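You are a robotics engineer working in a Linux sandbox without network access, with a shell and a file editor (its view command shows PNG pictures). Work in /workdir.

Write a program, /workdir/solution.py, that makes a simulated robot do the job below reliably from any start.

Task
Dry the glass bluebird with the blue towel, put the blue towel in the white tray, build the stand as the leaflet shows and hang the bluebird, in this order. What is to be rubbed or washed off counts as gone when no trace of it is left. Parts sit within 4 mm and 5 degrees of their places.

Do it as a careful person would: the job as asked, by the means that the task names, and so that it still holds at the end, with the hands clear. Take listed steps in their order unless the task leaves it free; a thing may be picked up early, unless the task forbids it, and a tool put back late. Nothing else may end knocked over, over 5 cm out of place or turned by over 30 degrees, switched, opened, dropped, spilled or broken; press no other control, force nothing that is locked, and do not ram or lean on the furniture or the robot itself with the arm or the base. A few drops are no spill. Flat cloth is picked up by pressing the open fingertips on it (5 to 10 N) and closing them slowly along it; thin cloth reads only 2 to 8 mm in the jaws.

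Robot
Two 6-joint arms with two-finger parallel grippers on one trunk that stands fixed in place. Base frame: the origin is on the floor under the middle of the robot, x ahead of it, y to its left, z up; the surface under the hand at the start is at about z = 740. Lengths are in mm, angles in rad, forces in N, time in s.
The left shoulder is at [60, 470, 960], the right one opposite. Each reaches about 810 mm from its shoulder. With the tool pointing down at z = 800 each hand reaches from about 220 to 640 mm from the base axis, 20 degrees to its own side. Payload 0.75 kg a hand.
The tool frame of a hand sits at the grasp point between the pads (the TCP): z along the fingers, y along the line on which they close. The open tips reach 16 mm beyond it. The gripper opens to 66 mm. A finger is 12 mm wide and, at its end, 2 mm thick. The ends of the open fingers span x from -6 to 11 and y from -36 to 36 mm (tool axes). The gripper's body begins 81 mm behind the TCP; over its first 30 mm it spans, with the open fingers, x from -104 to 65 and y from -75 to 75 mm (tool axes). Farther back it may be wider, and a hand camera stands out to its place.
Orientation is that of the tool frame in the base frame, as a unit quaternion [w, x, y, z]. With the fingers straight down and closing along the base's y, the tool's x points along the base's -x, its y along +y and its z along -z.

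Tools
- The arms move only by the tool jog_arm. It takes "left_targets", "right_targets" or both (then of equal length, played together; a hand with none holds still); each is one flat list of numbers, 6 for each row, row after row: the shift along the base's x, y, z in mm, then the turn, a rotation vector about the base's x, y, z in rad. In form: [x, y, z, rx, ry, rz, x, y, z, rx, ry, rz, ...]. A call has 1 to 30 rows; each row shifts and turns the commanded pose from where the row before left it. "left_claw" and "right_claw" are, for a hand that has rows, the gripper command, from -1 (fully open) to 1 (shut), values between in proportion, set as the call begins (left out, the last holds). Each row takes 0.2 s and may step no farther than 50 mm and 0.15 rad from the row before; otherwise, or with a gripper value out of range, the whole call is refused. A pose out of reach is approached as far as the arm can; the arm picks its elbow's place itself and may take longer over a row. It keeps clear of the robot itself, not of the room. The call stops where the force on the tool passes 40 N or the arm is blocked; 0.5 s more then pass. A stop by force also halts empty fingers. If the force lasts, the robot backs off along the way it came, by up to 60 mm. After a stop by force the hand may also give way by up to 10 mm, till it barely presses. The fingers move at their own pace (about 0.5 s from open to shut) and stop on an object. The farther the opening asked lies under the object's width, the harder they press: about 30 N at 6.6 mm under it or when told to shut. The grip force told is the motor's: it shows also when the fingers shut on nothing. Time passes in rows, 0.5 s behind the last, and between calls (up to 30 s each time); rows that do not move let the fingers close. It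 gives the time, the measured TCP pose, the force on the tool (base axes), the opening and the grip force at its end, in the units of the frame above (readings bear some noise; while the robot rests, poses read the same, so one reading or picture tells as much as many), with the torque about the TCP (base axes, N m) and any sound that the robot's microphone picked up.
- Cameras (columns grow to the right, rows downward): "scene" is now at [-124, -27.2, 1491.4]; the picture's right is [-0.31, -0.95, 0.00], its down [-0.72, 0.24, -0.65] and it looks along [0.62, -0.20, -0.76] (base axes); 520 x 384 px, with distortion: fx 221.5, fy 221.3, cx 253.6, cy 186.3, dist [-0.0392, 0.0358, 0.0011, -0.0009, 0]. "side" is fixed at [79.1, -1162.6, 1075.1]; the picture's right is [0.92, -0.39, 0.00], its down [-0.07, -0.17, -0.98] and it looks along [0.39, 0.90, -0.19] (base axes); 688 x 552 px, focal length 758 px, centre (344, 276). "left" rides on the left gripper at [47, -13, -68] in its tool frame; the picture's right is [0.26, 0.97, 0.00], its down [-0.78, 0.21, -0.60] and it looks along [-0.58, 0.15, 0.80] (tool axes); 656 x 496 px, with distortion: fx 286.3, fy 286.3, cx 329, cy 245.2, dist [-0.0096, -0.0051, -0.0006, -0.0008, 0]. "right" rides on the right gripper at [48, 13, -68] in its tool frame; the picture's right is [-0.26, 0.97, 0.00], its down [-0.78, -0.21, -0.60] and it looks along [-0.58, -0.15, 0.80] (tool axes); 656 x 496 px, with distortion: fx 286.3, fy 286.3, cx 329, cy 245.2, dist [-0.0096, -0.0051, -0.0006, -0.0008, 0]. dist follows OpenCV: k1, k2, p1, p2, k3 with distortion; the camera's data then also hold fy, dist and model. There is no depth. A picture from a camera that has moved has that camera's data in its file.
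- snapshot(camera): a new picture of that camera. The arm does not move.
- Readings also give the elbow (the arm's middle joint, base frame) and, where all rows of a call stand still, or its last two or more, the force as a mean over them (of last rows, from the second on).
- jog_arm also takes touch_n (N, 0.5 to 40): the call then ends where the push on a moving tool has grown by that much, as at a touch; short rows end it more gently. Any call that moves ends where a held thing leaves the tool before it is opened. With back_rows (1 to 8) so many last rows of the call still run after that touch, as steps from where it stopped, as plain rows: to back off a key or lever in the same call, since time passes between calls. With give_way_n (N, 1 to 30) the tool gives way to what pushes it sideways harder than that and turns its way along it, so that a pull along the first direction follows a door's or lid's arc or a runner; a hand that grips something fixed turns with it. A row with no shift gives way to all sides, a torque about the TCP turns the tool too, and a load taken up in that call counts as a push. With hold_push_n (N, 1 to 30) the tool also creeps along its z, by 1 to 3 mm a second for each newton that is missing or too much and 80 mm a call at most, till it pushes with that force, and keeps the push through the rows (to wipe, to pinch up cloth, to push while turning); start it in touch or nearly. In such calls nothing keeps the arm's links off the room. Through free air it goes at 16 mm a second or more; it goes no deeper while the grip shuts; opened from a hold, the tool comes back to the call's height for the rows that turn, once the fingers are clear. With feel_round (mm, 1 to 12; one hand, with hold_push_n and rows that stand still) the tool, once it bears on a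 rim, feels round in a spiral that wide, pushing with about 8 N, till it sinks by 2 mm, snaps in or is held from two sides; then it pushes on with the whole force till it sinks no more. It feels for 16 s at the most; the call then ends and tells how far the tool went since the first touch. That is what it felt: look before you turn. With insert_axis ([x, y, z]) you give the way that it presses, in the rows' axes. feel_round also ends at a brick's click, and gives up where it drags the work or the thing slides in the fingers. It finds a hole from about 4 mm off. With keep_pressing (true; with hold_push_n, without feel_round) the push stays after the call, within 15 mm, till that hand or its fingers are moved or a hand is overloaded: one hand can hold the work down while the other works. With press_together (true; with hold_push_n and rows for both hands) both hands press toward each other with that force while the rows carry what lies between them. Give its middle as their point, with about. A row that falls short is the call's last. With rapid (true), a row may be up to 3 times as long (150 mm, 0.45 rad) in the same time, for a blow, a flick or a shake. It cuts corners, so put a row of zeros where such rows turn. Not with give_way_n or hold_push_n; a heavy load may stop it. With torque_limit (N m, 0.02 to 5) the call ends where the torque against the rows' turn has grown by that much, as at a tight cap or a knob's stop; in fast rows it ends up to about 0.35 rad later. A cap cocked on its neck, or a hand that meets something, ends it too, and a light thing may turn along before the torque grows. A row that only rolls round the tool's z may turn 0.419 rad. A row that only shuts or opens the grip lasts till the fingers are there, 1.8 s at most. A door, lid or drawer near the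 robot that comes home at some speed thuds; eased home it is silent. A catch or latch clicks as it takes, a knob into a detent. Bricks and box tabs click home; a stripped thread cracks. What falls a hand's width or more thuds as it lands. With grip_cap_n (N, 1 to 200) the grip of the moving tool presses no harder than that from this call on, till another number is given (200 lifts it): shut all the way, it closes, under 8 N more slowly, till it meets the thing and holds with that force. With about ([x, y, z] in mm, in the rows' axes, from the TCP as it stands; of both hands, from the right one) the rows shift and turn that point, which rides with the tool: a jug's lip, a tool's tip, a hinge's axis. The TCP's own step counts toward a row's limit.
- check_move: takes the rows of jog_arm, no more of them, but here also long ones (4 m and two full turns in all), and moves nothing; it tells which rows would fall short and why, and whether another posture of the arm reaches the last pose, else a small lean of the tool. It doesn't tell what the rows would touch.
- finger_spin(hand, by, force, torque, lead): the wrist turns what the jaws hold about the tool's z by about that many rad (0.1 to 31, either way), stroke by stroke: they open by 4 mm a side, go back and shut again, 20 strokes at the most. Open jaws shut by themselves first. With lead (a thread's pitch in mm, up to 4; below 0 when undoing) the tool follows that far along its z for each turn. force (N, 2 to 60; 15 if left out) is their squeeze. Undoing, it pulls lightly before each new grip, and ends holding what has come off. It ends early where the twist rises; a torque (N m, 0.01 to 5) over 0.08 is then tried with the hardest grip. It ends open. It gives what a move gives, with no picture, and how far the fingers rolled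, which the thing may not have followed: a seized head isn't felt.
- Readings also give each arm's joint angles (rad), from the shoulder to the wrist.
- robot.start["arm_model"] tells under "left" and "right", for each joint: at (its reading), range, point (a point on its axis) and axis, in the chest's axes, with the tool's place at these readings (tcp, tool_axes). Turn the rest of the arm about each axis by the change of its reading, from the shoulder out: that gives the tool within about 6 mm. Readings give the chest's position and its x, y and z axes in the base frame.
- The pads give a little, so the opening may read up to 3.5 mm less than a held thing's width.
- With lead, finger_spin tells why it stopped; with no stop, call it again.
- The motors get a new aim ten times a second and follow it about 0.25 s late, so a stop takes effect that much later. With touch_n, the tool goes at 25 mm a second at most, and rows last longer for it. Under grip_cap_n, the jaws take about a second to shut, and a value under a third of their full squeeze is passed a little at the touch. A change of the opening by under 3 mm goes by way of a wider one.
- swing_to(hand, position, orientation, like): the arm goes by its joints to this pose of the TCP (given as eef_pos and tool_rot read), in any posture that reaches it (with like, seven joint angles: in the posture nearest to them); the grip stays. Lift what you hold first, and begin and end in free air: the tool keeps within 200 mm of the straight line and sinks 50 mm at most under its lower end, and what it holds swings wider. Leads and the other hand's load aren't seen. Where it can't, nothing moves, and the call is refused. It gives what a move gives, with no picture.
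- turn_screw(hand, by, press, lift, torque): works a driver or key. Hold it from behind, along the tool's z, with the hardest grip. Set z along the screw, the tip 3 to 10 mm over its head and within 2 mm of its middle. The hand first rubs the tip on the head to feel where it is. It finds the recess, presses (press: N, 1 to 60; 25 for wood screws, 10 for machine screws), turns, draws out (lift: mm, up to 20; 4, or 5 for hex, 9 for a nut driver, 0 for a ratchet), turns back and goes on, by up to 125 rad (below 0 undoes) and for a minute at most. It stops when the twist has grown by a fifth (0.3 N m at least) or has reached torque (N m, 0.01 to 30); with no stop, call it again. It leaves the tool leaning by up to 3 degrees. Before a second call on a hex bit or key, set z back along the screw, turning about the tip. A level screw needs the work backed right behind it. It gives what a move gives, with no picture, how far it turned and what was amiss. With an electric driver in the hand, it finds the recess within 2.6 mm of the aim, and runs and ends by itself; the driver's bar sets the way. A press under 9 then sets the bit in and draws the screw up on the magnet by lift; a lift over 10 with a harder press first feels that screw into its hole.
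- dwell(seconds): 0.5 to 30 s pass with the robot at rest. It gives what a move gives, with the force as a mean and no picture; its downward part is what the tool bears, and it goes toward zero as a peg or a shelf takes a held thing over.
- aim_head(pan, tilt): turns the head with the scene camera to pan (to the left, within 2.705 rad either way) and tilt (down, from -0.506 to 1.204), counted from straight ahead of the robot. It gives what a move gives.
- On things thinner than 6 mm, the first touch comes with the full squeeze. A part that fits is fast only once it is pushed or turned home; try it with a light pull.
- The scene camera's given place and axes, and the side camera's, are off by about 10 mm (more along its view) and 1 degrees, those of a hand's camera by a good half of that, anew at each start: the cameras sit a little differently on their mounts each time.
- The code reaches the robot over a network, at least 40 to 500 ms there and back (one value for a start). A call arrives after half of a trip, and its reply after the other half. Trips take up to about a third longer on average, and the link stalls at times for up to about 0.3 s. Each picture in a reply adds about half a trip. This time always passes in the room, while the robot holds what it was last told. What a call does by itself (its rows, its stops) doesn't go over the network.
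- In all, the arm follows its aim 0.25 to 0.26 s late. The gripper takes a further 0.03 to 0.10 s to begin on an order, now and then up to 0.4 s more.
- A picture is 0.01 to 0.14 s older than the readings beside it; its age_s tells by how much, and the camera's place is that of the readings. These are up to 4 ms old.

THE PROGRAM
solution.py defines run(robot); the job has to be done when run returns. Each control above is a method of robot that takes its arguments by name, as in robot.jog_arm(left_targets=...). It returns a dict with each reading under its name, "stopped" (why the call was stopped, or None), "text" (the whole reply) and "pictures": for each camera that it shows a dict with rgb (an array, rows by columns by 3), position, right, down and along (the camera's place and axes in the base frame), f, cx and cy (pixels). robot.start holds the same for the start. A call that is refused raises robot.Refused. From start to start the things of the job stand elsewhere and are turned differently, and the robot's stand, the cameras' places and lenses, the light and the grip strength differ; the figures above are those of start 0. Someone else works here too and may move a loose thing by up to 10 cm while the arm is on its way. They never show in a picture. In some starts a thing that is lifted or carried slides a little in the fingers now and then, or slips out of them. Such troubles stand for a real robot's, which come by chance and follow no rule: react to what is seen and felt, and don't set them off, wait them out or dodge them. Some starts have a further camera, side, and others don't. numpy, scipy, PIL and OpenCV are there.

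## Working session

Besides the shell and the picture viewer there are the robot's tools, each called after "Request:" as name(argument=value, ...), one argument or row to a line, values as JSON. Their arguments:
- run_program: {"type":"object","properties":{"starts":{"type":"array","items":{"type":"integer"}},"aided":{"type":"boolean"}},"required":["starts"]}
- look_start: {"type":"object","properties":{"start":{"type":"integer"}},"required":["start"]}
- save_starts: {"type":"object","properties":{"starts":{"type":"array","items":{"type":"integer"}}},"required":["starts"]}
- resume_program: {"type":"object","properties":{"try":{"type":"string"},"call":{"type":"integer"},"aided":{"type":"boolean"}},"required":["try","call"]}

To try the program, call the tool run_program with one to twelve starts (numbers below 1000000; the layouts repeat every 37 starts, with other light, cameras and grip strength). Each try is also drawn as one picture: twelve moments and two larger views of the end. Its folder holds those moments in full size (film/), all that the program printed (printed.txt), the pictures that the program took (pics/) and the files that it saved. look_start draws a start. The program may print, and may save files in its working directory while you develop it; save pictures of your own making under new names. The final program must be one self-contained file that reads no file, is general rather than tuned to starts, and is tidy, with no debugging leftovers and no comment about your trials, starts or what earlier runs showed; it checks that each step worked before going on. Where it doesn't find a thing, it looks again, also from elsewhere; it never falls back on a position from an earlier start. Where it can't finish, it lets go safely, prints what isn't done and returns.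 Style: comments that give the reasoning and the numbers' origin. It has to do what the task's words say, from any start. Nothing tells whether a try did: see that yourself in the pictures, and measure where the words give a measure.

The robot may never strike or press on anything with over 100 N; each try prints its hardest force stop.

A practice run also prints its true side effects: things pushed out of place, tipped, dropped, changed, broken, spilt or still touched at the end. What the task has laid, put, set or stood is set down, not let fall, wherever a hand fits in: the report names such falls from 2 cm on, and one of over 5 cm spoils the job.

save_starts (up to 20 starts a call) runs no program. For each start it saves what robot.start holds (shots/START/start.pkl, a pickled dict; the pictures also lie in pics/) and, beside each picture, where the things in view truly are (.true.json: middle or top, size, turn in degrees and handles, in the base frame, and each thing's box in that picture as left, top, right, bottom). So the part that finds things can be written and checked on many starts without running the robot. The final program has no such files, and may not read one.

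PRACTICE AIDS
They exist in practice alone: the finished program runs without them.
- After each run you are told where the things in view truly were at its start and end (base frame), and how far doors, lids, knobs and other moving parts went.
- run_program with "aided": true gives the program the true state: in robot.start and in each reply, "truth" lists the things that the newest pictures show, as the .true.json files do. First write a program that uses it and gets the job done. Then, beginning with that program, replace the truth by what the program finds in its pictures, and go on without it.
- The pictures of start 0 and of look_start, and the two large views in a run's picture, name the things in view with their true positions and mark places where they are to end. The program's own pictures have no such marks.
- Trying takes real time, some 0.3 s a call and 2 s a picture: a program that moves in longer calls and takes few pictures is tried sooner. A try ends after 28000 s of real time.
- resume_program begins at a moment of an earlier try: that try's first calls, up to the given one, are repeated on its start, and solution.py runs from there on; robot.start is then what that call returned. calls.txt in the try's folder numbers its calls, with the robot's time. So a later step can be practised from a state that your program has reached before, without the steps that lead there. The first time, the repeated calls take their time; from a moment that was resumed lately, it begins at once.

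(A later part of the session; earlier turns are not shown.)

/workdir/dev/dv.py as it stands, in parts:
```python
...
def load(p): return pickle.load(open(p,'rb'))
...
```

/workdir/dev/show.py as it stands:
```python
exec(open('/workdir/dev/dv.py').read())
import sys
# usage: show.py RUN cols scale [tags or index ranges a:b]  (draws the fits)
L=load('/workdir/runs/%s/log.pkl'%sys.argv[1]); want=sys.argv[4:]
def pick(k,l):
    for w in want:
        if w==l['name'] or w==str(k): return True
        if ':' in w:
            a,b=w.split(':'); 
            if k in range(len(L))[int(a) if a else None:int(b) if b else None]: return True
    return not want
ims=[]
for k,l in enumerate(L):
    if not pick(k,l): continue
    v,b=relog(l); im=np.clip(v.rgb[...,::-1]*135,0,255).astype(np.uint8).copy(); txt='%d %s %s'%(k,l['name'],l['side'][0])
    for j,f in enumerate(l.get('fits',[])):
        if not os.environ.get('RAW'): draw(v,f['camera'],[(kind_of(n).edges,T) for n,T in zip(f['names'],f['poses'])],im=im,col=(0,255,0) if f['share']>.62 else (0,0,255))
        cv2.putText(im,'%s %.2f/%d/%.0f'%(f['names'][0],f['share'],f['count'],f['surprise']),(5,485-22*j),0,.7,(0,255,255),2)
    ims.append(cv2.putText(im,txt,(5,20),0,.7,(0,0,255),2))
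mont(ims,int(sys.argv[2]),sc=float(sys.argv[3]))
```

```bash
cd /workdir && cat dev/dv.py dev/tab.py; python3 dev/tab.py | head -50; ls runs; ls shots/0 shots/0/pics
```

```text
import sys,os,pickle,glob
_src=''.join(open(f).read() for f in sorted(glob.glob('/workdir/src/*.py')))
exec(compile(_src,'SRC','exec'))
np.set_printoptions(precision=2,suppress=True,linewidth=170)
def draw(view,camera,things,sc=1,crop=None,im=None,col=(0,0,255)):
    if im is None:
        im=np.clip(view.rgb[...,::-1]*130,0,255).astype(np.uint8)
        im=cv2.resize(im,None,fx=sc,fy=sc,interpolation=cv2.INTER_CUBIC)
    for k,(m,T) in enumerate(things):
        rows=visible_outline(view,camera,things,k)
        for u in view.pixel(at(T,rows[:,:3]),camera):
            cv2.circle(im,(int(((u[0]+.5)*sc-.5)*16),int(((u[1]+.5)*sc-.5)*16)),12,col,-1,cv2.LINE_AA,4)
    if crop is not None: im=im[int(crop[1]*sc):int(crop[3]*sc),int(crop[0]*sc):int(crop[2]*sc)]
    return im
def mont(ims,cols,name='/workdir/dev/m.png',sc=1):
    H=max(i.shape[0] for i in ims); W=max(i.shape[1] for i in ims)
    out=np.zeros(((len(ims)+cols-1)//cols*H,cols*W,3),np.uint8)
    for k,i in enumerate(ims): out[k//cols*H:k//cols*H+i.shape[0],k%cols*W:k%cols*W+i.shape[1]]=i if i.ndim==3 else i[...,None]
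    if sc!=1: out=cv2.resize(out,None,fx=sc,fy=sc,interpolation=cv2.INTER_AREA)
    cv2.imwrite(name,out)
def load(p): return pickle.load(open(p,'rb'))
def read_pose(last,h):
    w,x,y,z=last[h+'_tool_rot']; return pose(last[h+'_eef_pos'],Rotation.from_quat([x,y,z,w]).as_matrix())
def read_q(last,h):
    s=-1 if h=='left' else 1
    return np.delete(last[h+'_joint angles'],2)*vec(s,1,1,s,1,s)
from scipy.spatial import cKDTree
def dimfit(scene,x,spread,reaches,extra=None):
    "like Fit, but the model's own shape may depend on x"
    first=np.array(x,float); x=first.copy(); spread=np.asarray(spread,float)
    for reach in reaches:
        found=[]; S0=scene(x)
        for v,(view,camera,things) in enumerate(S0):
            for k,(m,T) in enumerate(things):
                rows=visible_outline(view,camera,things,k)
                if len(rows): found.append((v,k,rows[:,:3],at(inv(T),camera[:3,3]))+find_edges(view,camera,T,rows,reach))
        def misses(y,shape):
            s=scene(y); out=[]
            for v,k,pts,eye,e,n,_ in found:
                if shape:
                    allp=np.vstack([r for sh in s[v][2][k][0] for r in sh.outline(eye)])[:,:3]
                    pts=allp[cKDTree(allp).query(pts)[1]]
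                out.append(((s[v][0].pixel(at(s[v][2][k][1],pts),s[v][1])-e)*n).sum(1))
            return np.concatenate(out)
        trust=np.clip(np.concatenate([f[6] for f in found])/0.04-0.25,0,1)
        steps=np.diag(np.minimum(spread,1.0)*1e-3); r=misses(x,False)
        J=np.array([(misses(x+d,i<dimfit.n)-r)/d.max() for i,d in enumerate(steps)]).T
        J[np.abs(J)>5000]=0
        J[:,:dimfit.n][np.abs(J[:,:dimfit.n])>30]=0
        prior=lambda y: np.r_[(y-first)/spread,extra(y) if extra else []]
        p=prior(x); P=np.array([(prior(x+d)-p)/d.max() for d in steps]).T
        move=np.zeros(len(x))
        for scale in (1,.5,.3,.25,.25):
            w=trust/(1+((r+J@move)/(scale*reach))**2)**2/(0.5+.25*reach)**2
            I=J.T@(J*w[:,None])+P.T@P; move=-np.linalg.solve(I,J.T@(w*r)+P.T@p)
        x=x+move
    r=r+J@move; good=(trust>.3)&(abs(r)<1)
    print('dimfit share',good.mean(),'rms',np.sqrt((r[good]**2).mean()),'n',len(r))
    return x,np.sqrt(np.diag(np.linalg.inv(I)))
def relog(l,final=None):
    "View and Belief of a log entry; with final, the later (better) arm errors are used"
    v=View.__new__(View); v.__dict__.update(l['view']); v.rgb=l['rgb'].astype(np.float32)/110
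    b=Belief(); b.value=dict(l['value']); b.parent=dict(l['parent']); b.joints=dict(l['joints']); b.slot=dict(l['slot']); b.P=l['P'].astype(float)
    if final is not None:
        for k in ('left','right','left camera','right camera'): b.value[k]=final['value'][k]
        for k in ('left slack','right slack'): b.value[k]=np.zeros(6)
    if l['side'] in SHOULDER:
        v.camera=b[v.name]; v.hidden=finger_mask(v,b.value[v.name],l['opening'])
    else: v.hidden=np.zeros(v.rgb.shape[:2],bool)
    return v,b
def ortho(v,T,xr,yr,res,z=0):
    "picture of the plane z of frame T; x to the right, y up"
    X,Y=np.meshgrid(np.arange(xr[0],xr[1],res),np.arange(yr[1],yr[0],-res))
    px=v.pixel(at(T,np.stack([X,Y,z+0*X],-1))).astype(np.float32)
    im=cv2.remap(v.rgb,px[...,0],px[...,1],cv2.INTER_CUBIC); im[~v.sees(px)]=0
    return np.clip(im[...,::-1]*135,0,255).astype(np.uint8)
def grid(im,xr,yr,res,step=10):
    im=np.ascontiguousarray(im)
    for x in np.arange(np.ceil(xr[0]/step)*step,xr[1],step):
        for y in np.arange(np.ceil(yr[0]/step)*step,yr[1],step):
            u,w=int(round((x-xr[0])/res)),int(round((yr[1]-y)/res)); cv2.circle(im,(u,w),2 if x%50==0 and y%50==0 else 1,(0,0,255),-1)
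            if x%50==0 and y%50==0: cv2.putText(im,'%d,%d'%(x,y),(u+3,w-3),0,.35,(0,0,255),1)
    return im
def measure(model,d0,dsp,sets,reaches=(10,8,6),show=None,cam=(.7,.003)):
    "sets: list of (list of (pose,spread)), views); model(d) -> list of models, one for each pose"
    nd=len(d0); nv=sum(len(s[1]) for s in sets); nt=sum(len(s[0]) for s in sets)
    def scene(x):
        ms=model(x[:nd]); out=[]; k=nd+6*nt; j=nd
        for Ts,vs in sets:
            th=[]
            for m,(T,_) in zip(ms,Ts): th.append((m,nudged(T,x[j:j+6]))); j+=6
            for v in vs: out.append((v,nudged(v.camera,x[k:k+6]),th)); k+=6
        return out
    x=np.r_[d0,np.zeros(6*nt+6*nv)]
    sp=np.r_[np.array(dsp,float),np.concatenate([s for Ts,_ in sets for _,s in Ts]),np.tile(loose(*cam),nv)]
    dimfit.n=nd
    x,s=dimfit(scene,x,sp,list(reaches)+[5,4,3,2,2])
    print('DIMS',x[:nd]); S=scene(x); k=0
    for Ts,vs in sets:
        for m,T in S[k][2]: print(T[:3,3],np.degrees(turn_of(T[:3,:3])))
        k+=len(vs)
    return S
_relog=relog
def pic(l): return l['rgb'] if 'rgb' in l else cv2.imdecode(l['jpg'],1)
def relog(l,final=None):
    l=dict(l); l['rgb']=pic(l); v,b=_relog(l,final)
    if not hasattr(v,'arms'): v.arms=np.zeros((0,4))
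    return v,b
import json,glob,pickle,os
for s in range(40):
    if not os.path.exists(f'shots/{s}'): continue
    T={}
    for f in glob.glob(f'shots/{s}/pics/*.true.json'):
        for t in json.load(open(f))['things']:
            c=t.get('centre',t.get('top'))
            T[(t['name'],tuple(c))]=t
    d=pickle.load(open(f'shots/{s}/start.pkl','rb'))
    out=[]
    for n in ['glass bluebird','blue towel','dish','slate stand base','brass upright','oak cross bar','brass hook']:
        for (nn,c),t in T.items():
            if nn==n: out.append(f"{n.split()[-1][:4]}({c[0]:.0f},{c[1]:.0f},{c[2]:.0f};{t.get('yaw','')}{'/'+str(t['tilt']) if t.get('tilt') else ''})")
    print(s,'S' if 'side' in d else '-',' '.join(out))
0 - blue(491,120,787;-90.0) towe(383,-50,748;) dish(418,-261,744;-90.0) base(585,-95,757;-76.0) upri(595,-280,847;-90.0) upri(595,-330,847;-90.0) bar(510,-459,748;14.0) hook(515,-507,747;75.0/90)
1 - blue(491,220,787;-90.0) towe(383,50,748;) dish(380,-245,744;-89.0) base(584,0,757;102.0) upri(595,-180,847;-90.0) upri(595,-230,847;-90.0) bar(534,-292,748;103.0) hook(424,-74,746;78.0/32)
2 - blue(441,170,787;-90.0) towe(333,0,748;) dish(377,-290,744;-96.0) base(544,-86,757;87.0) upri(545,-230,847;-90.0) upri(545,-280,847;-90.0) bar(714,-411,748;-115.0)
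3 - blue(441,220,787;-90.0) towe(333,50,748;) dish(357,-256,744;-97.0) base(547,4,757;92.0) upri(545,-180,847;-90.0) upri(545,-230,847;-90.0) bar(438,10,748;100.0) hook(492,-168,746;-94.0/32)
4 - blue(441,220,787;-90.0) towe(333,50,748;) dish(338,-231,744;-92.0) base(479,20,757;-89.0) upri(545,-180,847;-90.0) upri(545,-230,847;-90.0) bar(544,-368,748;-125.0) hook(470,-138,746;-156.0/32)
5 - blue(491,220,787;-90.0) towe(383,50,748;) dish(380,-206,744;-93.0) base(528,19,757;-84.0) upri(595,-180,847;-90.0) upri(595,-230,847;-90.0) bar(531,-217,748;-115.0) hook(590,-390,746;43.0/32)
6 - blue(491,220,787;-90.0) towe(383,50,748;) dish(378,-231,744;-85.0) base(562,15,757;51.0) upri(595,-180,847;-90.0) upri(595,-230,847;-90.0) bar(701,-303,748;39.0) hook(519,-162,746;-89.0/32)
7 - blue(491,170,787;-90.0) towe(383,0,748;) dish(387,-297,744;-77.0) base(536,-29,757;-78.0) upri(595,-230,847;-90.0) upri(595,-280,847;-90.0) bar(533,-296,748;-79.0)
8 - blue(441,170,787;-90.0) towe(333,0,748;) dish(377,-306,744;116.0) base(498,-12,757;115.0) upri(545,-230,847;-90.0) upri(545,-280,847;-90.0) bar(663,-372,748;84.0) hook(579,-229,746;-154.0/32)
9 - blue(441,270,787;-90.0) towe(333,100,748;) dish(345,-121,744;-87.0) base(528,39,757;-104.0) upri(545,-130,847;-90.0) upri(545,-180,847;-90.0) bar(651,-335,748;175.0) hook(566,-301,746;-26.0/32)
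10 - blue(491,270,787;-90.0) towe(383,100,748;) dish(384,-171,744;-92.0) base(533,82,757;81.0) upri(595,-130,847;-90.0) upri(595,-180,847;-90.0) bar(524,-288,748;107.0) hook(536,-240,754;-107.0/11)
11 - blue(441,270,787;-90.0) towe(333,100,748;) dish(363,-166,744;87.0) base(479,89,757;-99.0) upri(545,-130,847;-90.0) upri(545,-180,847;-90.0) bar(498,-154,748;90.0) hook(481,-316,746;-14.0/32)
12 - blue(441,170,787;-90.0) towe(333,0,748;) dish(349,-280,744;-96.0) base(471,-8,757;-90.0) upri(545,-230,847;-90.0) upri(545,-280,847;-90.0) bar(571,-416,748;27.0) hook(483,-273,746;-45.0/32)
13 - blue(491,220,787;-90.0) towe(383,50,748;) dish(378,-190,744;-95.0) base(554,22,757;-104.0) upri(595,-180,847;-90.0) upri(595,-230,847;-90.0) bar(532,-224,748;-102.0) hook(521,-371,746;27.0/32)
14 - blue(441,120,787;-90.0) towe(333,-50,748;) dish(345,-330,744;-93.0) base(528,-53,757;-68.0) upri(545,-280,847;-90.0) upri(545,-330,847;-90.0) bar(496,-368,748;-90.0) hook(550,-242,746;-98.0/32)
15 - blue(491,120,787;-90.0) towe(383,-50,748;) dish(413,-354,744;-92.0) base(536,-74,757;74.0) upri(595,-280,847;-90.0) upri(595,-330,847;-90.0) bar(545,-384,748;92.0) hook(649,-407,746;59.0/32)
16 - blue(491,220,787;-90.0) towe(383,50,748;) dish(382,-206,744;-84.0) base(548,9,757;90.0) upri(595,-180,847;-90.0) upri(595,-230,847;-90.0) bar(372,-63,748;5.0) hook(552,-186,746;91.0/32)
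17 - blue(441,120,787;-90.0) towe(333,-50,748;) dish(340,-359,744;-85.0) base(496,-60,757;105.0) upri(545,-280,847;-90.0) upri(545,-330,847;-90.0) bar(491,-383,748;-85.0) hook(538,-506,746;-23.0/32)
18 - blue(491,220,787;-90.0) towe(383,50,748;) dish(378,-208,744;-83.0) base(558,58,757;-109.0) upri(595,-180,847;-90.0) upri(595,-230,847;-90.0) bar(525,-214,748;-75.0) hook(510,-250,747;15.0/90)
19 - blue(441,270,787;-90.0) towe(333,100,748;) dish(355,-204,744;-87.0) base(505,70,757;-70.0) upri(545,-130,847;-90.0) upri(545,-180,847;-90.0) bar(651,-300,748;-163.0) hook(664,-303,763;91.0/90)
20 - blue(441,170,787;-90.0) towe(333,0,748;) dish(344,-299,744;-86.0) base(538,-10,757;83.0) upri(545,-230,847;-90.0) upri(545,-280,847;-90.0) bar(490,-371,748;-91.0) hook(478,-306,755;61.0/7)
21 - blue(441,170,787;-90.0) towe(333,0,748;) dish(369,-248,744;177.0) base(537,-38,757;-93.0) upri(545,-230,847;-90.0) upri(545,-280,847;-90.0) bar(624,-388,748;176.0) hook(389,-105,746;136.0/32)
22 - blue(441,170,787;-90.0) towe(333,0,748;) dish(345,-260,744;-86.0) base(519,-6,757;84.0) upri(545,-230,847;-90.0) upri(545,-280,847;-90.0) bar(496,-255,748;-80.0) hook(571,-184,746;-55.0/32)
23 - blue(491,320,787;-90.0) towe(383,150,748;) dish(385,-97,744;-93.0) base(597,96,757;-98.0) upri(595,-80,847;-90.0) upri(595,-130,847;-90.0) bar(610,-271,748;167.0) hook(421,34,746;-88.0/32)
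24 - blue(441,170,787;-90.0) towe(333,0,748;) dish(383,-294,744;-107.0) base(511,-16,757;-131.0) upri(545,-230,847;-90.0) upri(545,-280,847;-90.0) bar(619,-397,748;93.0) hook(642,-355,754;-72.0/10)
25 - blue(491,170,787;-90.0) towe(383,0,748;) dish(383,-312,744;-99.0) base(554,-45,757;80.0) upri(595,-230,847;-90.0) upri(595,-280,847;-90.0) bar(544,-288,748;90.0) hook(396,-107,746;165.0/32)
26 - blue(491,220,787;-90.0) towe(383,50,748;) dish(383,-220,744;-82.0) base(532,8,757;89.0) upri(595,-180,847;-90.0) upri(595,-230,847;-90.0) bar(434,-399,748;-12.0) hook(420,-389,755;-19.0/7)
27 - blue(491,220,787;-90.0) towe(383,50,748;) dish(380,-246,744;-86.0) base(571,39,757;-68.0) upri(595,-180,847;-90.0) upri(595,-230,847;-90.0) bar(731,-371,748;-95.0) hook(503,-320,746;-36.0/32)
28 - blue(491,220,787;-90.0) towe(383,50,748;) dish(375,-163,744;-92.0) base(551,5,757;-97.0) upri(595,-180,847;-90.0) upri(595,-230,847;-90.0) bar(540,-272,748;-85.0) hook(594,-318,746;-126.0/32)
29 - blue(441,170,787;-90.0) towe(333,0,748;) dish(364,-218,744;10.0) base(510,14,757;-85.0) upri(545,-230,847;-90.0) upri(545,-280,847;-90.0) bar(537,-438,748;-46.0) hook(618,-366,746;-107.0/32)
30 - blue(441,170,787;-90.0) towe(333,0,748;) dish(394,-360,744;79.0) base(484,-87,757;77.0) upri(545,-230,847;-90.0) upri(545,-280,847;-90.0) bar(668,-319,748;-41.0) hook(644,-327,746;-156.0/32)
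31 - blue(491,220,787;-90.0) towe(383,50,748;) dish(398,-193,744;-86.0) base(541,73,757;75.0) upri(595,-180,847;-90.0) upri(595,-230,847;-90.0) bar(531,-266,748;-77.0) hook(541,-215,754;-41.0/9)
32 - blue(491,220,787;-90.0) towe(383,50,748;) dish(373,-201,744;-91.0) base(553,20,757;66.0) upri(595,-180,847;-90.0) upri(595,-230,847;-90.0) bar(656,-411,748;1.0) hook(530,-155,746;160.0/32)
33 - blue(441,170,787;-90.0) towe(333,0,748;) dish(342,-247,744;-85.0) base(494,-6,757;-89.0) upri(545,-230,847;-90.0) upri(545,-280,847;-90.0) bar(487,-268,748;-88.0) hook(485,-264,761;-6.0/107)
34 - blue(491,120,787;-90.0) towe(383,-50,748;) dish(387,-343,744;-86.0) base(562,-83,757;74.0) upri(595,-280,847;-90.0) upri(595,-330,847;-90.0) bar(728,-427,748;8.0) hook(526,-294,746;162.0/32)
35 - blue(491,120,787;-90.0) towe(383,-50,748;) dish(389,-316,744;-96.0) base(517,-73,757;95.0) upri(595,-280,847;-90.0) upri(595,-330,847;-90.0) bar(527,-297,748;-84.0) hook(667,-342,746;-106.0/32)
36 - blue(491,70,787;-90.0) towe(383,-100,748;) dish(393,-360,744;-82.0) base(583,-119,757;94.0) upri(595,-330,847;-90.0) upri(595,-380,847;-90.0) bar(657,-503,748;-72.0) hook(550,-320,746;136.0/32)
37 - blue(491,120,787;-90.0) towe(383,-50,748;) dish(418,-261,744;-90.0) base(585,-95,757;-76.0) upri(595,-280,847;-90.0) upri(595,-330,847;-90.0) bar(510,-459,748;14.0) hook(515,-507,747;75.0/90)
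38 - blue(491,220,787;-90.0) towe(383,50,748;) dish(380,-245,744;-89.0) base(584,0,757;102.0) upri(595,-180,847;-90.0) upri(595,-230,847;-90.0) bar(534,-292,748;103.0) hook(424,-74,746;78.0/32)
39 - blue(441,170,787;-90.0) towe(333,0,748;) dish(377,-290,744;-96.0) base(544,-86,757;87.0) upri(545,-230,847;-90.0) upri(545,-280,847;-90.0) bar(714,-411,748;-115.0) hook(768,-353,757;163.0/180)
002_start1
004_start1
005_start1
006_start1
007_start12
007_start33
008_start3
009_start0
009_start12
009_start4
009_start5
010_start12
010_start5
011_start17
011_start34
012_start17
012_start2
012_start34
012_start7
013_start17
013_start34
013_start4
014_start12
014_start14
014_start17
014_start4
015_start37
015_start39
015_start44
015_start47
015_start51
015_start56
015_start57
015_start58
015_start61
015_start63
015_start68
015_start70
shots/0:
pics
start.pkl

shots/0/pics:
000_left.json
000_left.png
000_left.true.json
000_right.json
000_right.png
000_right.true.json
000_scene.json
000_scene.png
000_scene.true.json
000_side.json
000_side.png
000_side.true.json
```

View /workdir/start0/pics/000_scene.png

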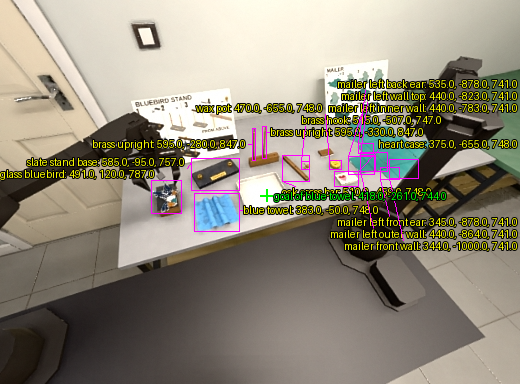

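```bash
cd /workdir && python3 dev/show.py 015_start44 4 0.6 survey hook bird && cp dev/m.png dev/m1.png && time python3 dev/ts.py base,bird,tray,holder,bar,leaflet
```

```text
base t0.09 full views 64 found 61 right scores [0.89 0.96 0.99 1.  ] wrong top [0.65 0.65 0.66 0.67 0.68 0.69]
bird t0.07 full views 49 found 44 right scores [0.65 0.76 0.92 0.99] wrong top [0.72 0.72 0.72 0.73 0.74 0.75]
tray t0.11 full views 29 found 19 right scores [0.9  0.92 0.98 1.  ] wrong top [0.98 0.98 0.98 0.99 1.   1.  ]
holder t0.08 full views 46 found 38 right scores [0.9  0.92 0.98 1.  ] wrong top [0.9  0.9  0.92 0.97 0.97 1.  ]
bar t0.08 full views 45 found 30 right scores [0.92 0.96 1.   1.  ] wrong top [0.97 0.99 0.99 0.99 0.99 0.99]
leaflet t0.13 full views 8 found 2 right scores [0.91 0.91 0.92 0.93] wrong top [0.95 0.96 0.96 0.96 0.96 0.99]
227
real	0m50.263s
user	0m54.772s
sys	0m1.394s
```

View /workdir/dev/m1.png

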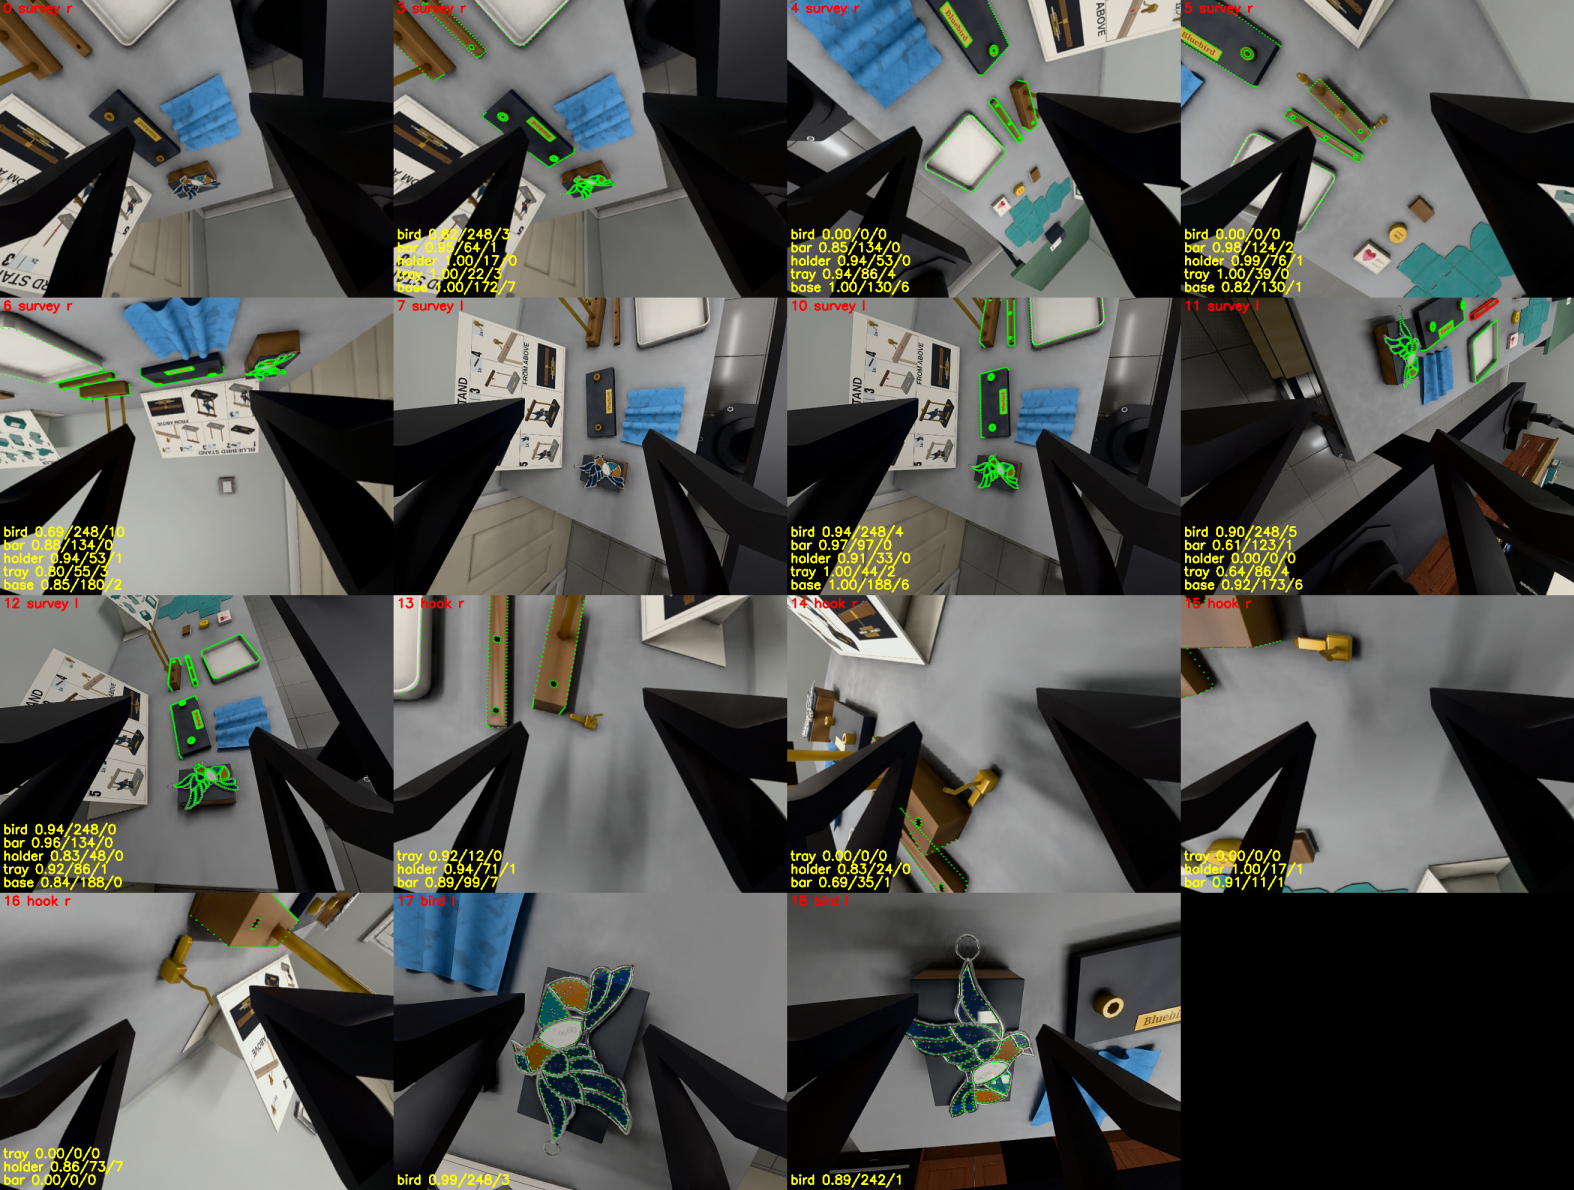

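```bash
cd /workdir && python3 dev/ts.py leaflet base,bird,block && cp dev/m.png dev/m1.png; python3 dev/ts.py tray,bar base,holder,leaflet,bird,block,"first upright","second upright"
```

```text
leaflet t0.16 full views 8 found 2 right scores [0.9  0.91 0.92 0.93] wrong top [0.96 0.96 0.96 0.96 0.96 0.97]
80
tray t0.16 full views 29 found 19 right scores [0.9  0.94 0.98 1.  ] wrong top [0.95 0.97 0.98 0.98 0.99 1.  ]
bar t0.12 full views 45 found 35 right scores [0.66 0.9  0.99 1.  ] wrong top [0.77 0.78 0.78 0.8  0.89 0.92]
65
```

View /workdir/dev/m1.png

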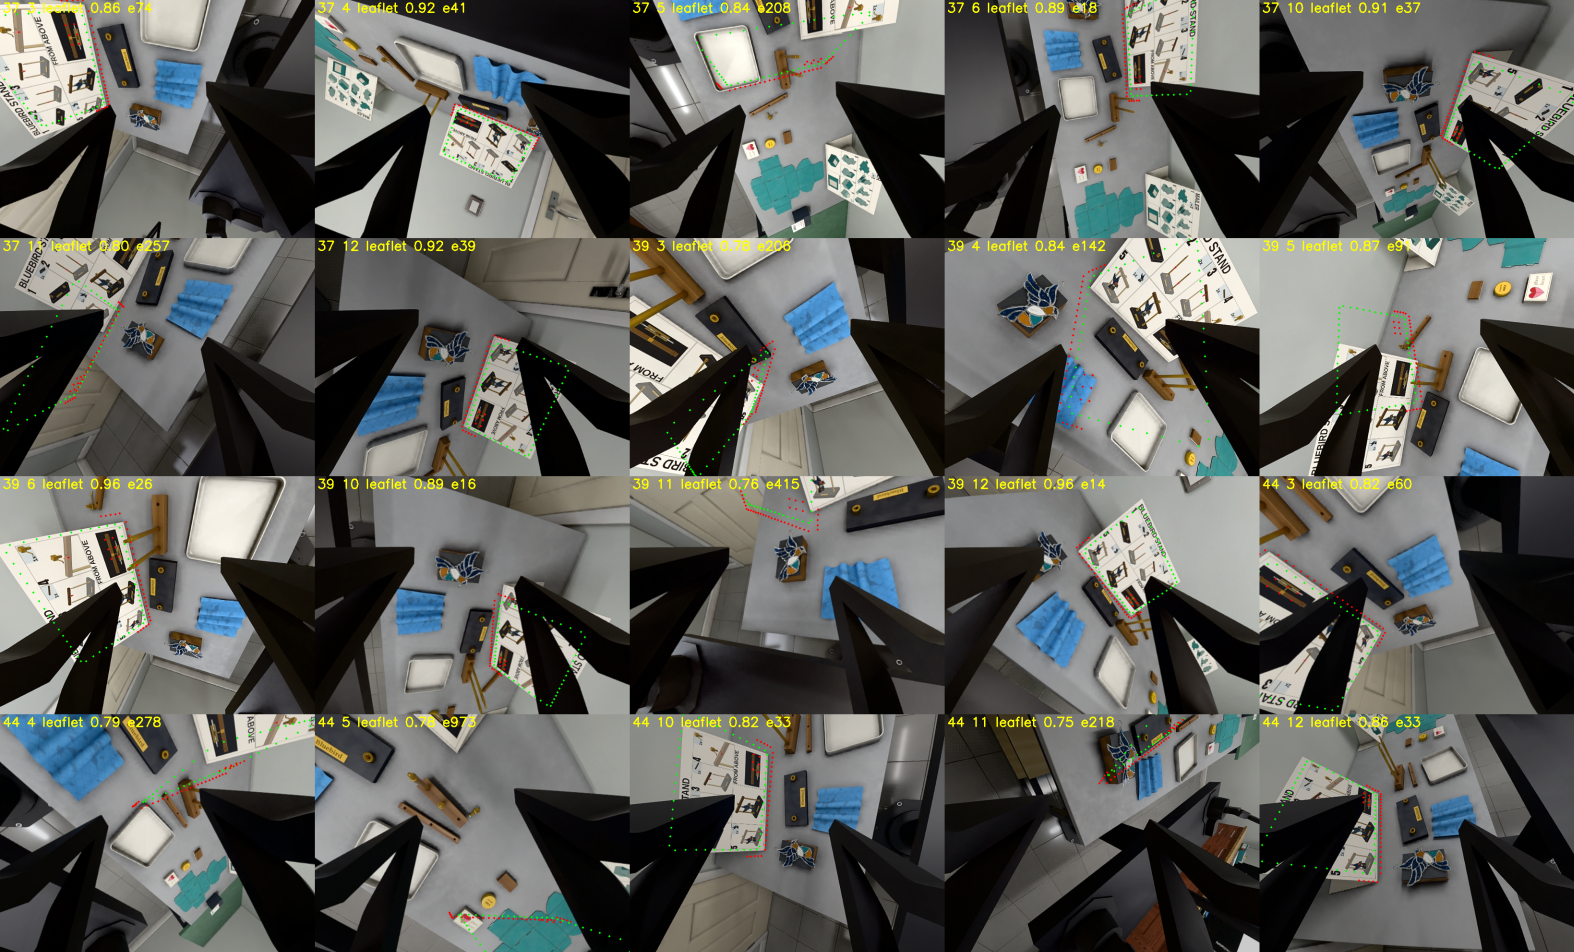

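View /workdir/dev/m.png

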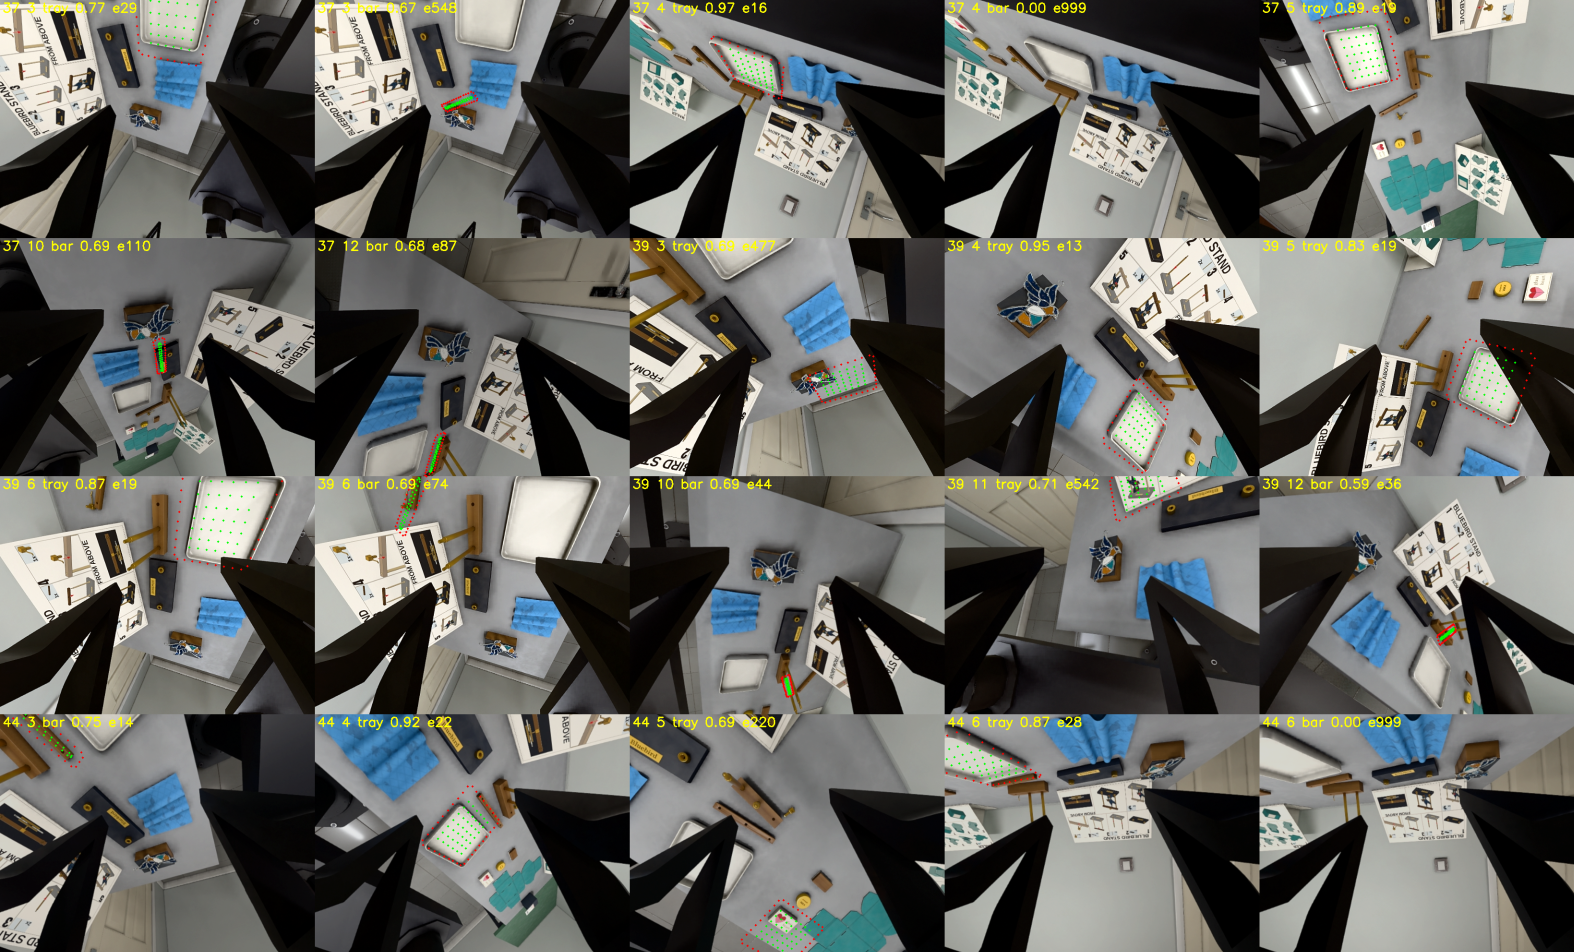

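```bash
cd /workdir && cat > dev/tc.py <<'E'
import json,glob,numpy as np,collections
rel=collections.defaultdict(list)
for s in range(37):
    T={}
    for f in glob.glob(f'shots/{s}/pics/*.true.json'):
        for t in json.load(open(f))['things']: T[t['name']]=t
    b=T['glass bluebird']['centre']
    for n,t in T.items():
        c=t.get('centre',t.get('top')); rel[n].append([c[0]-b[0],c[1]-b[1],c[2],*t.get('size',[0,0,0])[:3]] )
for n,v in rel.items():
    v=np.array([x+[0]*(6-len(x)) for x in v]); print(n[:26].ljust(26),len(v),v.min(0)[:3].round(),v.max(0)[:3].round(),v[0,3:])
E
python3 dev/tc.py; cat runs/014_start17/printed.txt | cut -c1-200 | head -60
```

```text
blue towel                 37 [-108. -170.  748.] [-108. -170.  748.] [0. 0. 0.]
glass bluebird             37 [  0.   0. 787.] [  0.   0. 787.] [110. 164.   5.]
dish                       37 [-118. -530.  744.] [ -47. -381.  744.] [184. 159.   0.]
slate stand base           37 [  26. -257.  757.] [ 106. -147.  757.] [200.  90.  34.]
brass upright              37 [ 104. -450.  847.] [ 104. -450.  847.] [ 10.  10. 206.]
oak cross bar              37 [-119. -631.  748.] [ 273. -210.  748.] [180.  16.  16.]
brass hook                 35 [ -95. -627.  746.] [ 223. -275.  763.] [14. 50. 34.]
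heart case                 29 [-116. -775.  748.] [-116. -775.  748.] [90. 56. 16.]
mailer left front ear      31 [-147. -999.  741.] [-146. -998.  741.] [0. 0. 0.]
mailer left inner wall     31 [ -51. -903.  741.] [ -51. -903.  741.] [0. 0. 0.]
mailer left wall top       31 [ -51. -943.  741.] [ -51. -943.  741.] [0. 0. 0.]
mailer left outer wall     31 [ -51. -984.  741.] [ -51. -984.  741.] [0. 0. 0.]
wax pot                    27 [ -21. -775.  748.] [ -21. -775.  748.] [50. 50. 17.]
mailer front wall          23 [ -148. -1120.   741.] [ -147. -1120.   741.] [0. 0. 0.]
mailer left back ear       30 [  44. -999.  741.] [  44. -998.  741.] [0. 0. 0.]
mailer                     10 [  -51. -1120.   741.] [  -51. -1120.   741.] [196. 118.   3.]
white tray                 6 [-113. -463.  752.] [ -96. -417.  752.] [190. 165.  24.]
bluebird stand leaflet     4 [ 266. -275.  873.] [ 317. -172.  873.] [420. 193. 265.]
mailer back wall           3 [   45. -1120.   741.] [   45. -1120.   741.] [0. 0. 0.]
buffer                     6 [  69. -775.  748.] [  69. -775.  748.] [70. 40. 16.]
cal r True cal r True cal r True cal l True cal l True cal l True 
base True [ 380.1 -122.4] 175.32771061008324
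[True, True][True, True][-0.3 -1.2  0.6 -0.1  0.2 -0.2] down [-1.  -0.  -7.3] [  2.    1.1 -28.2] [-1.7 -2.4  7.4]
[True, True][True, True][-1.1 -0.2  1.3 -0.   0.   0.1] down [-0.1  0.2 -6.5] [ -0.5   0.5 -30.7] [-0.1 -0.2  5.3]
bar 1.2940301739813236 [-5.5  0.  11. ] [ 0.2  0.  -1. ]
gap 15.5
True [-0.   0.1 -1.7 -0.2  0.4  0.1]
[True, True, True, True] [array([-76.1,  -0.7, 210. ]), array([ 75.7,  -0.5, 210. ])]
[True, True, True, True] [array([-76. ,  -0.8, 210. ]), array([ 75. ,  -0.9, 210.1])]
[True, False, np.False_, True] [array([-75.8,  -0.8, 210. ]), array([ 75.2,  -1. , 210.1])]
[False, False, True, True] [array([-75.8,  -0.9, 210. ]), array([ 75.1,  -1. , 210.1])]
[False, True, True] [array([-0.2,  0.4,  5.3]), array([-0.2, -0.1,  5.7])]
[False, True, True] [array([-0.4,  0.7,  2. ]), array([-0.4,  0.8,  2. ])]
down [array([ 0.4,  1.6, -8.1]), array([ 0.4,  1.4, -8.3])] [1.9 1.3 4.5]
down [array([  0.1,   1. , -13.9]), array([  0.1,   0.8, -14.1])] [1.4 1.5 4.8]
down [array([ -1.4,  -0.3, -18.7]), array([ -1.5,  -0.1, -20. ])] [ 2.2  2.5 10.8]
True [ -2.1  -1.6 198.5]
hook 1.2368761414988574 [ 0.  -1.4 20.4] [-0.  -0.2 -1. ]
[False, True][False, True]gap 13.0
True [-2.   0.  -0.4 -0.  -0.6 -0. ]
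True
[True, np.False_] [-1.2 -0.4  9.2 -0.1  0.1 -0.1] [0.8 1.  1.1]
[True, True] [-0.2 -0.5  8.4 -0.5  0.2 -0.1] [0.5 0.6 0.3]
[True, True] [-0.1 -0.8  7.8 -0.6  0.3 -0.2] [0.3 0.5 0.3]
[True, True] [-0.2  0.   4.4 -0.2  0.1  0.2]
[True, True] [-0.4 -0.4  2.5 -0.   0.1  0.3]
down [ 0.1  0.1 -7.6 -0.   0.1  0.1] [0.8 1.4 4.8]
down [  0.7   0.6 -14.7   0.3  -0.1   0.1] [0.5 1.4 4.3]
down [  1.4   1.4 -19.2   0.5  -0.3  -0.1] [3.4 2.1 9.7]
True True [-0.1 -0.1  0.1 -0.1 -0.7 -0.5]
bird 2.7394660050069866 [ 0.  0. -1.]
gap 44.4 [-0.   0.  -0.8  0.   0.   0. ]
True [ 0.8  0.2 -1.1  0.  -0.2 -0.5] 44.4
True [ 0.9  0.2 -0.9  0.   0.2 -0.6] 44.4
[True, True, False] [ 0.7 -0.1 -1.5  0.3  0.5  0. ] [0.9 0.9 1.3]
[True, True, False] [ 0.8 -0.4 -2.3  0.3  0.6  0.1] [0.8 0.9 0.9]
[  0.3 -48.5   6. ] [-7.9  8.3  6.2]
[  0.6 -40.4   5. ] [-6.6  9.2  6.4]
[ -0.8 -31.1   1.1] [-6.8  8.6  5.8]
[  0.  -30.5  -3.5] [-7.3  7.3  7. ]
```

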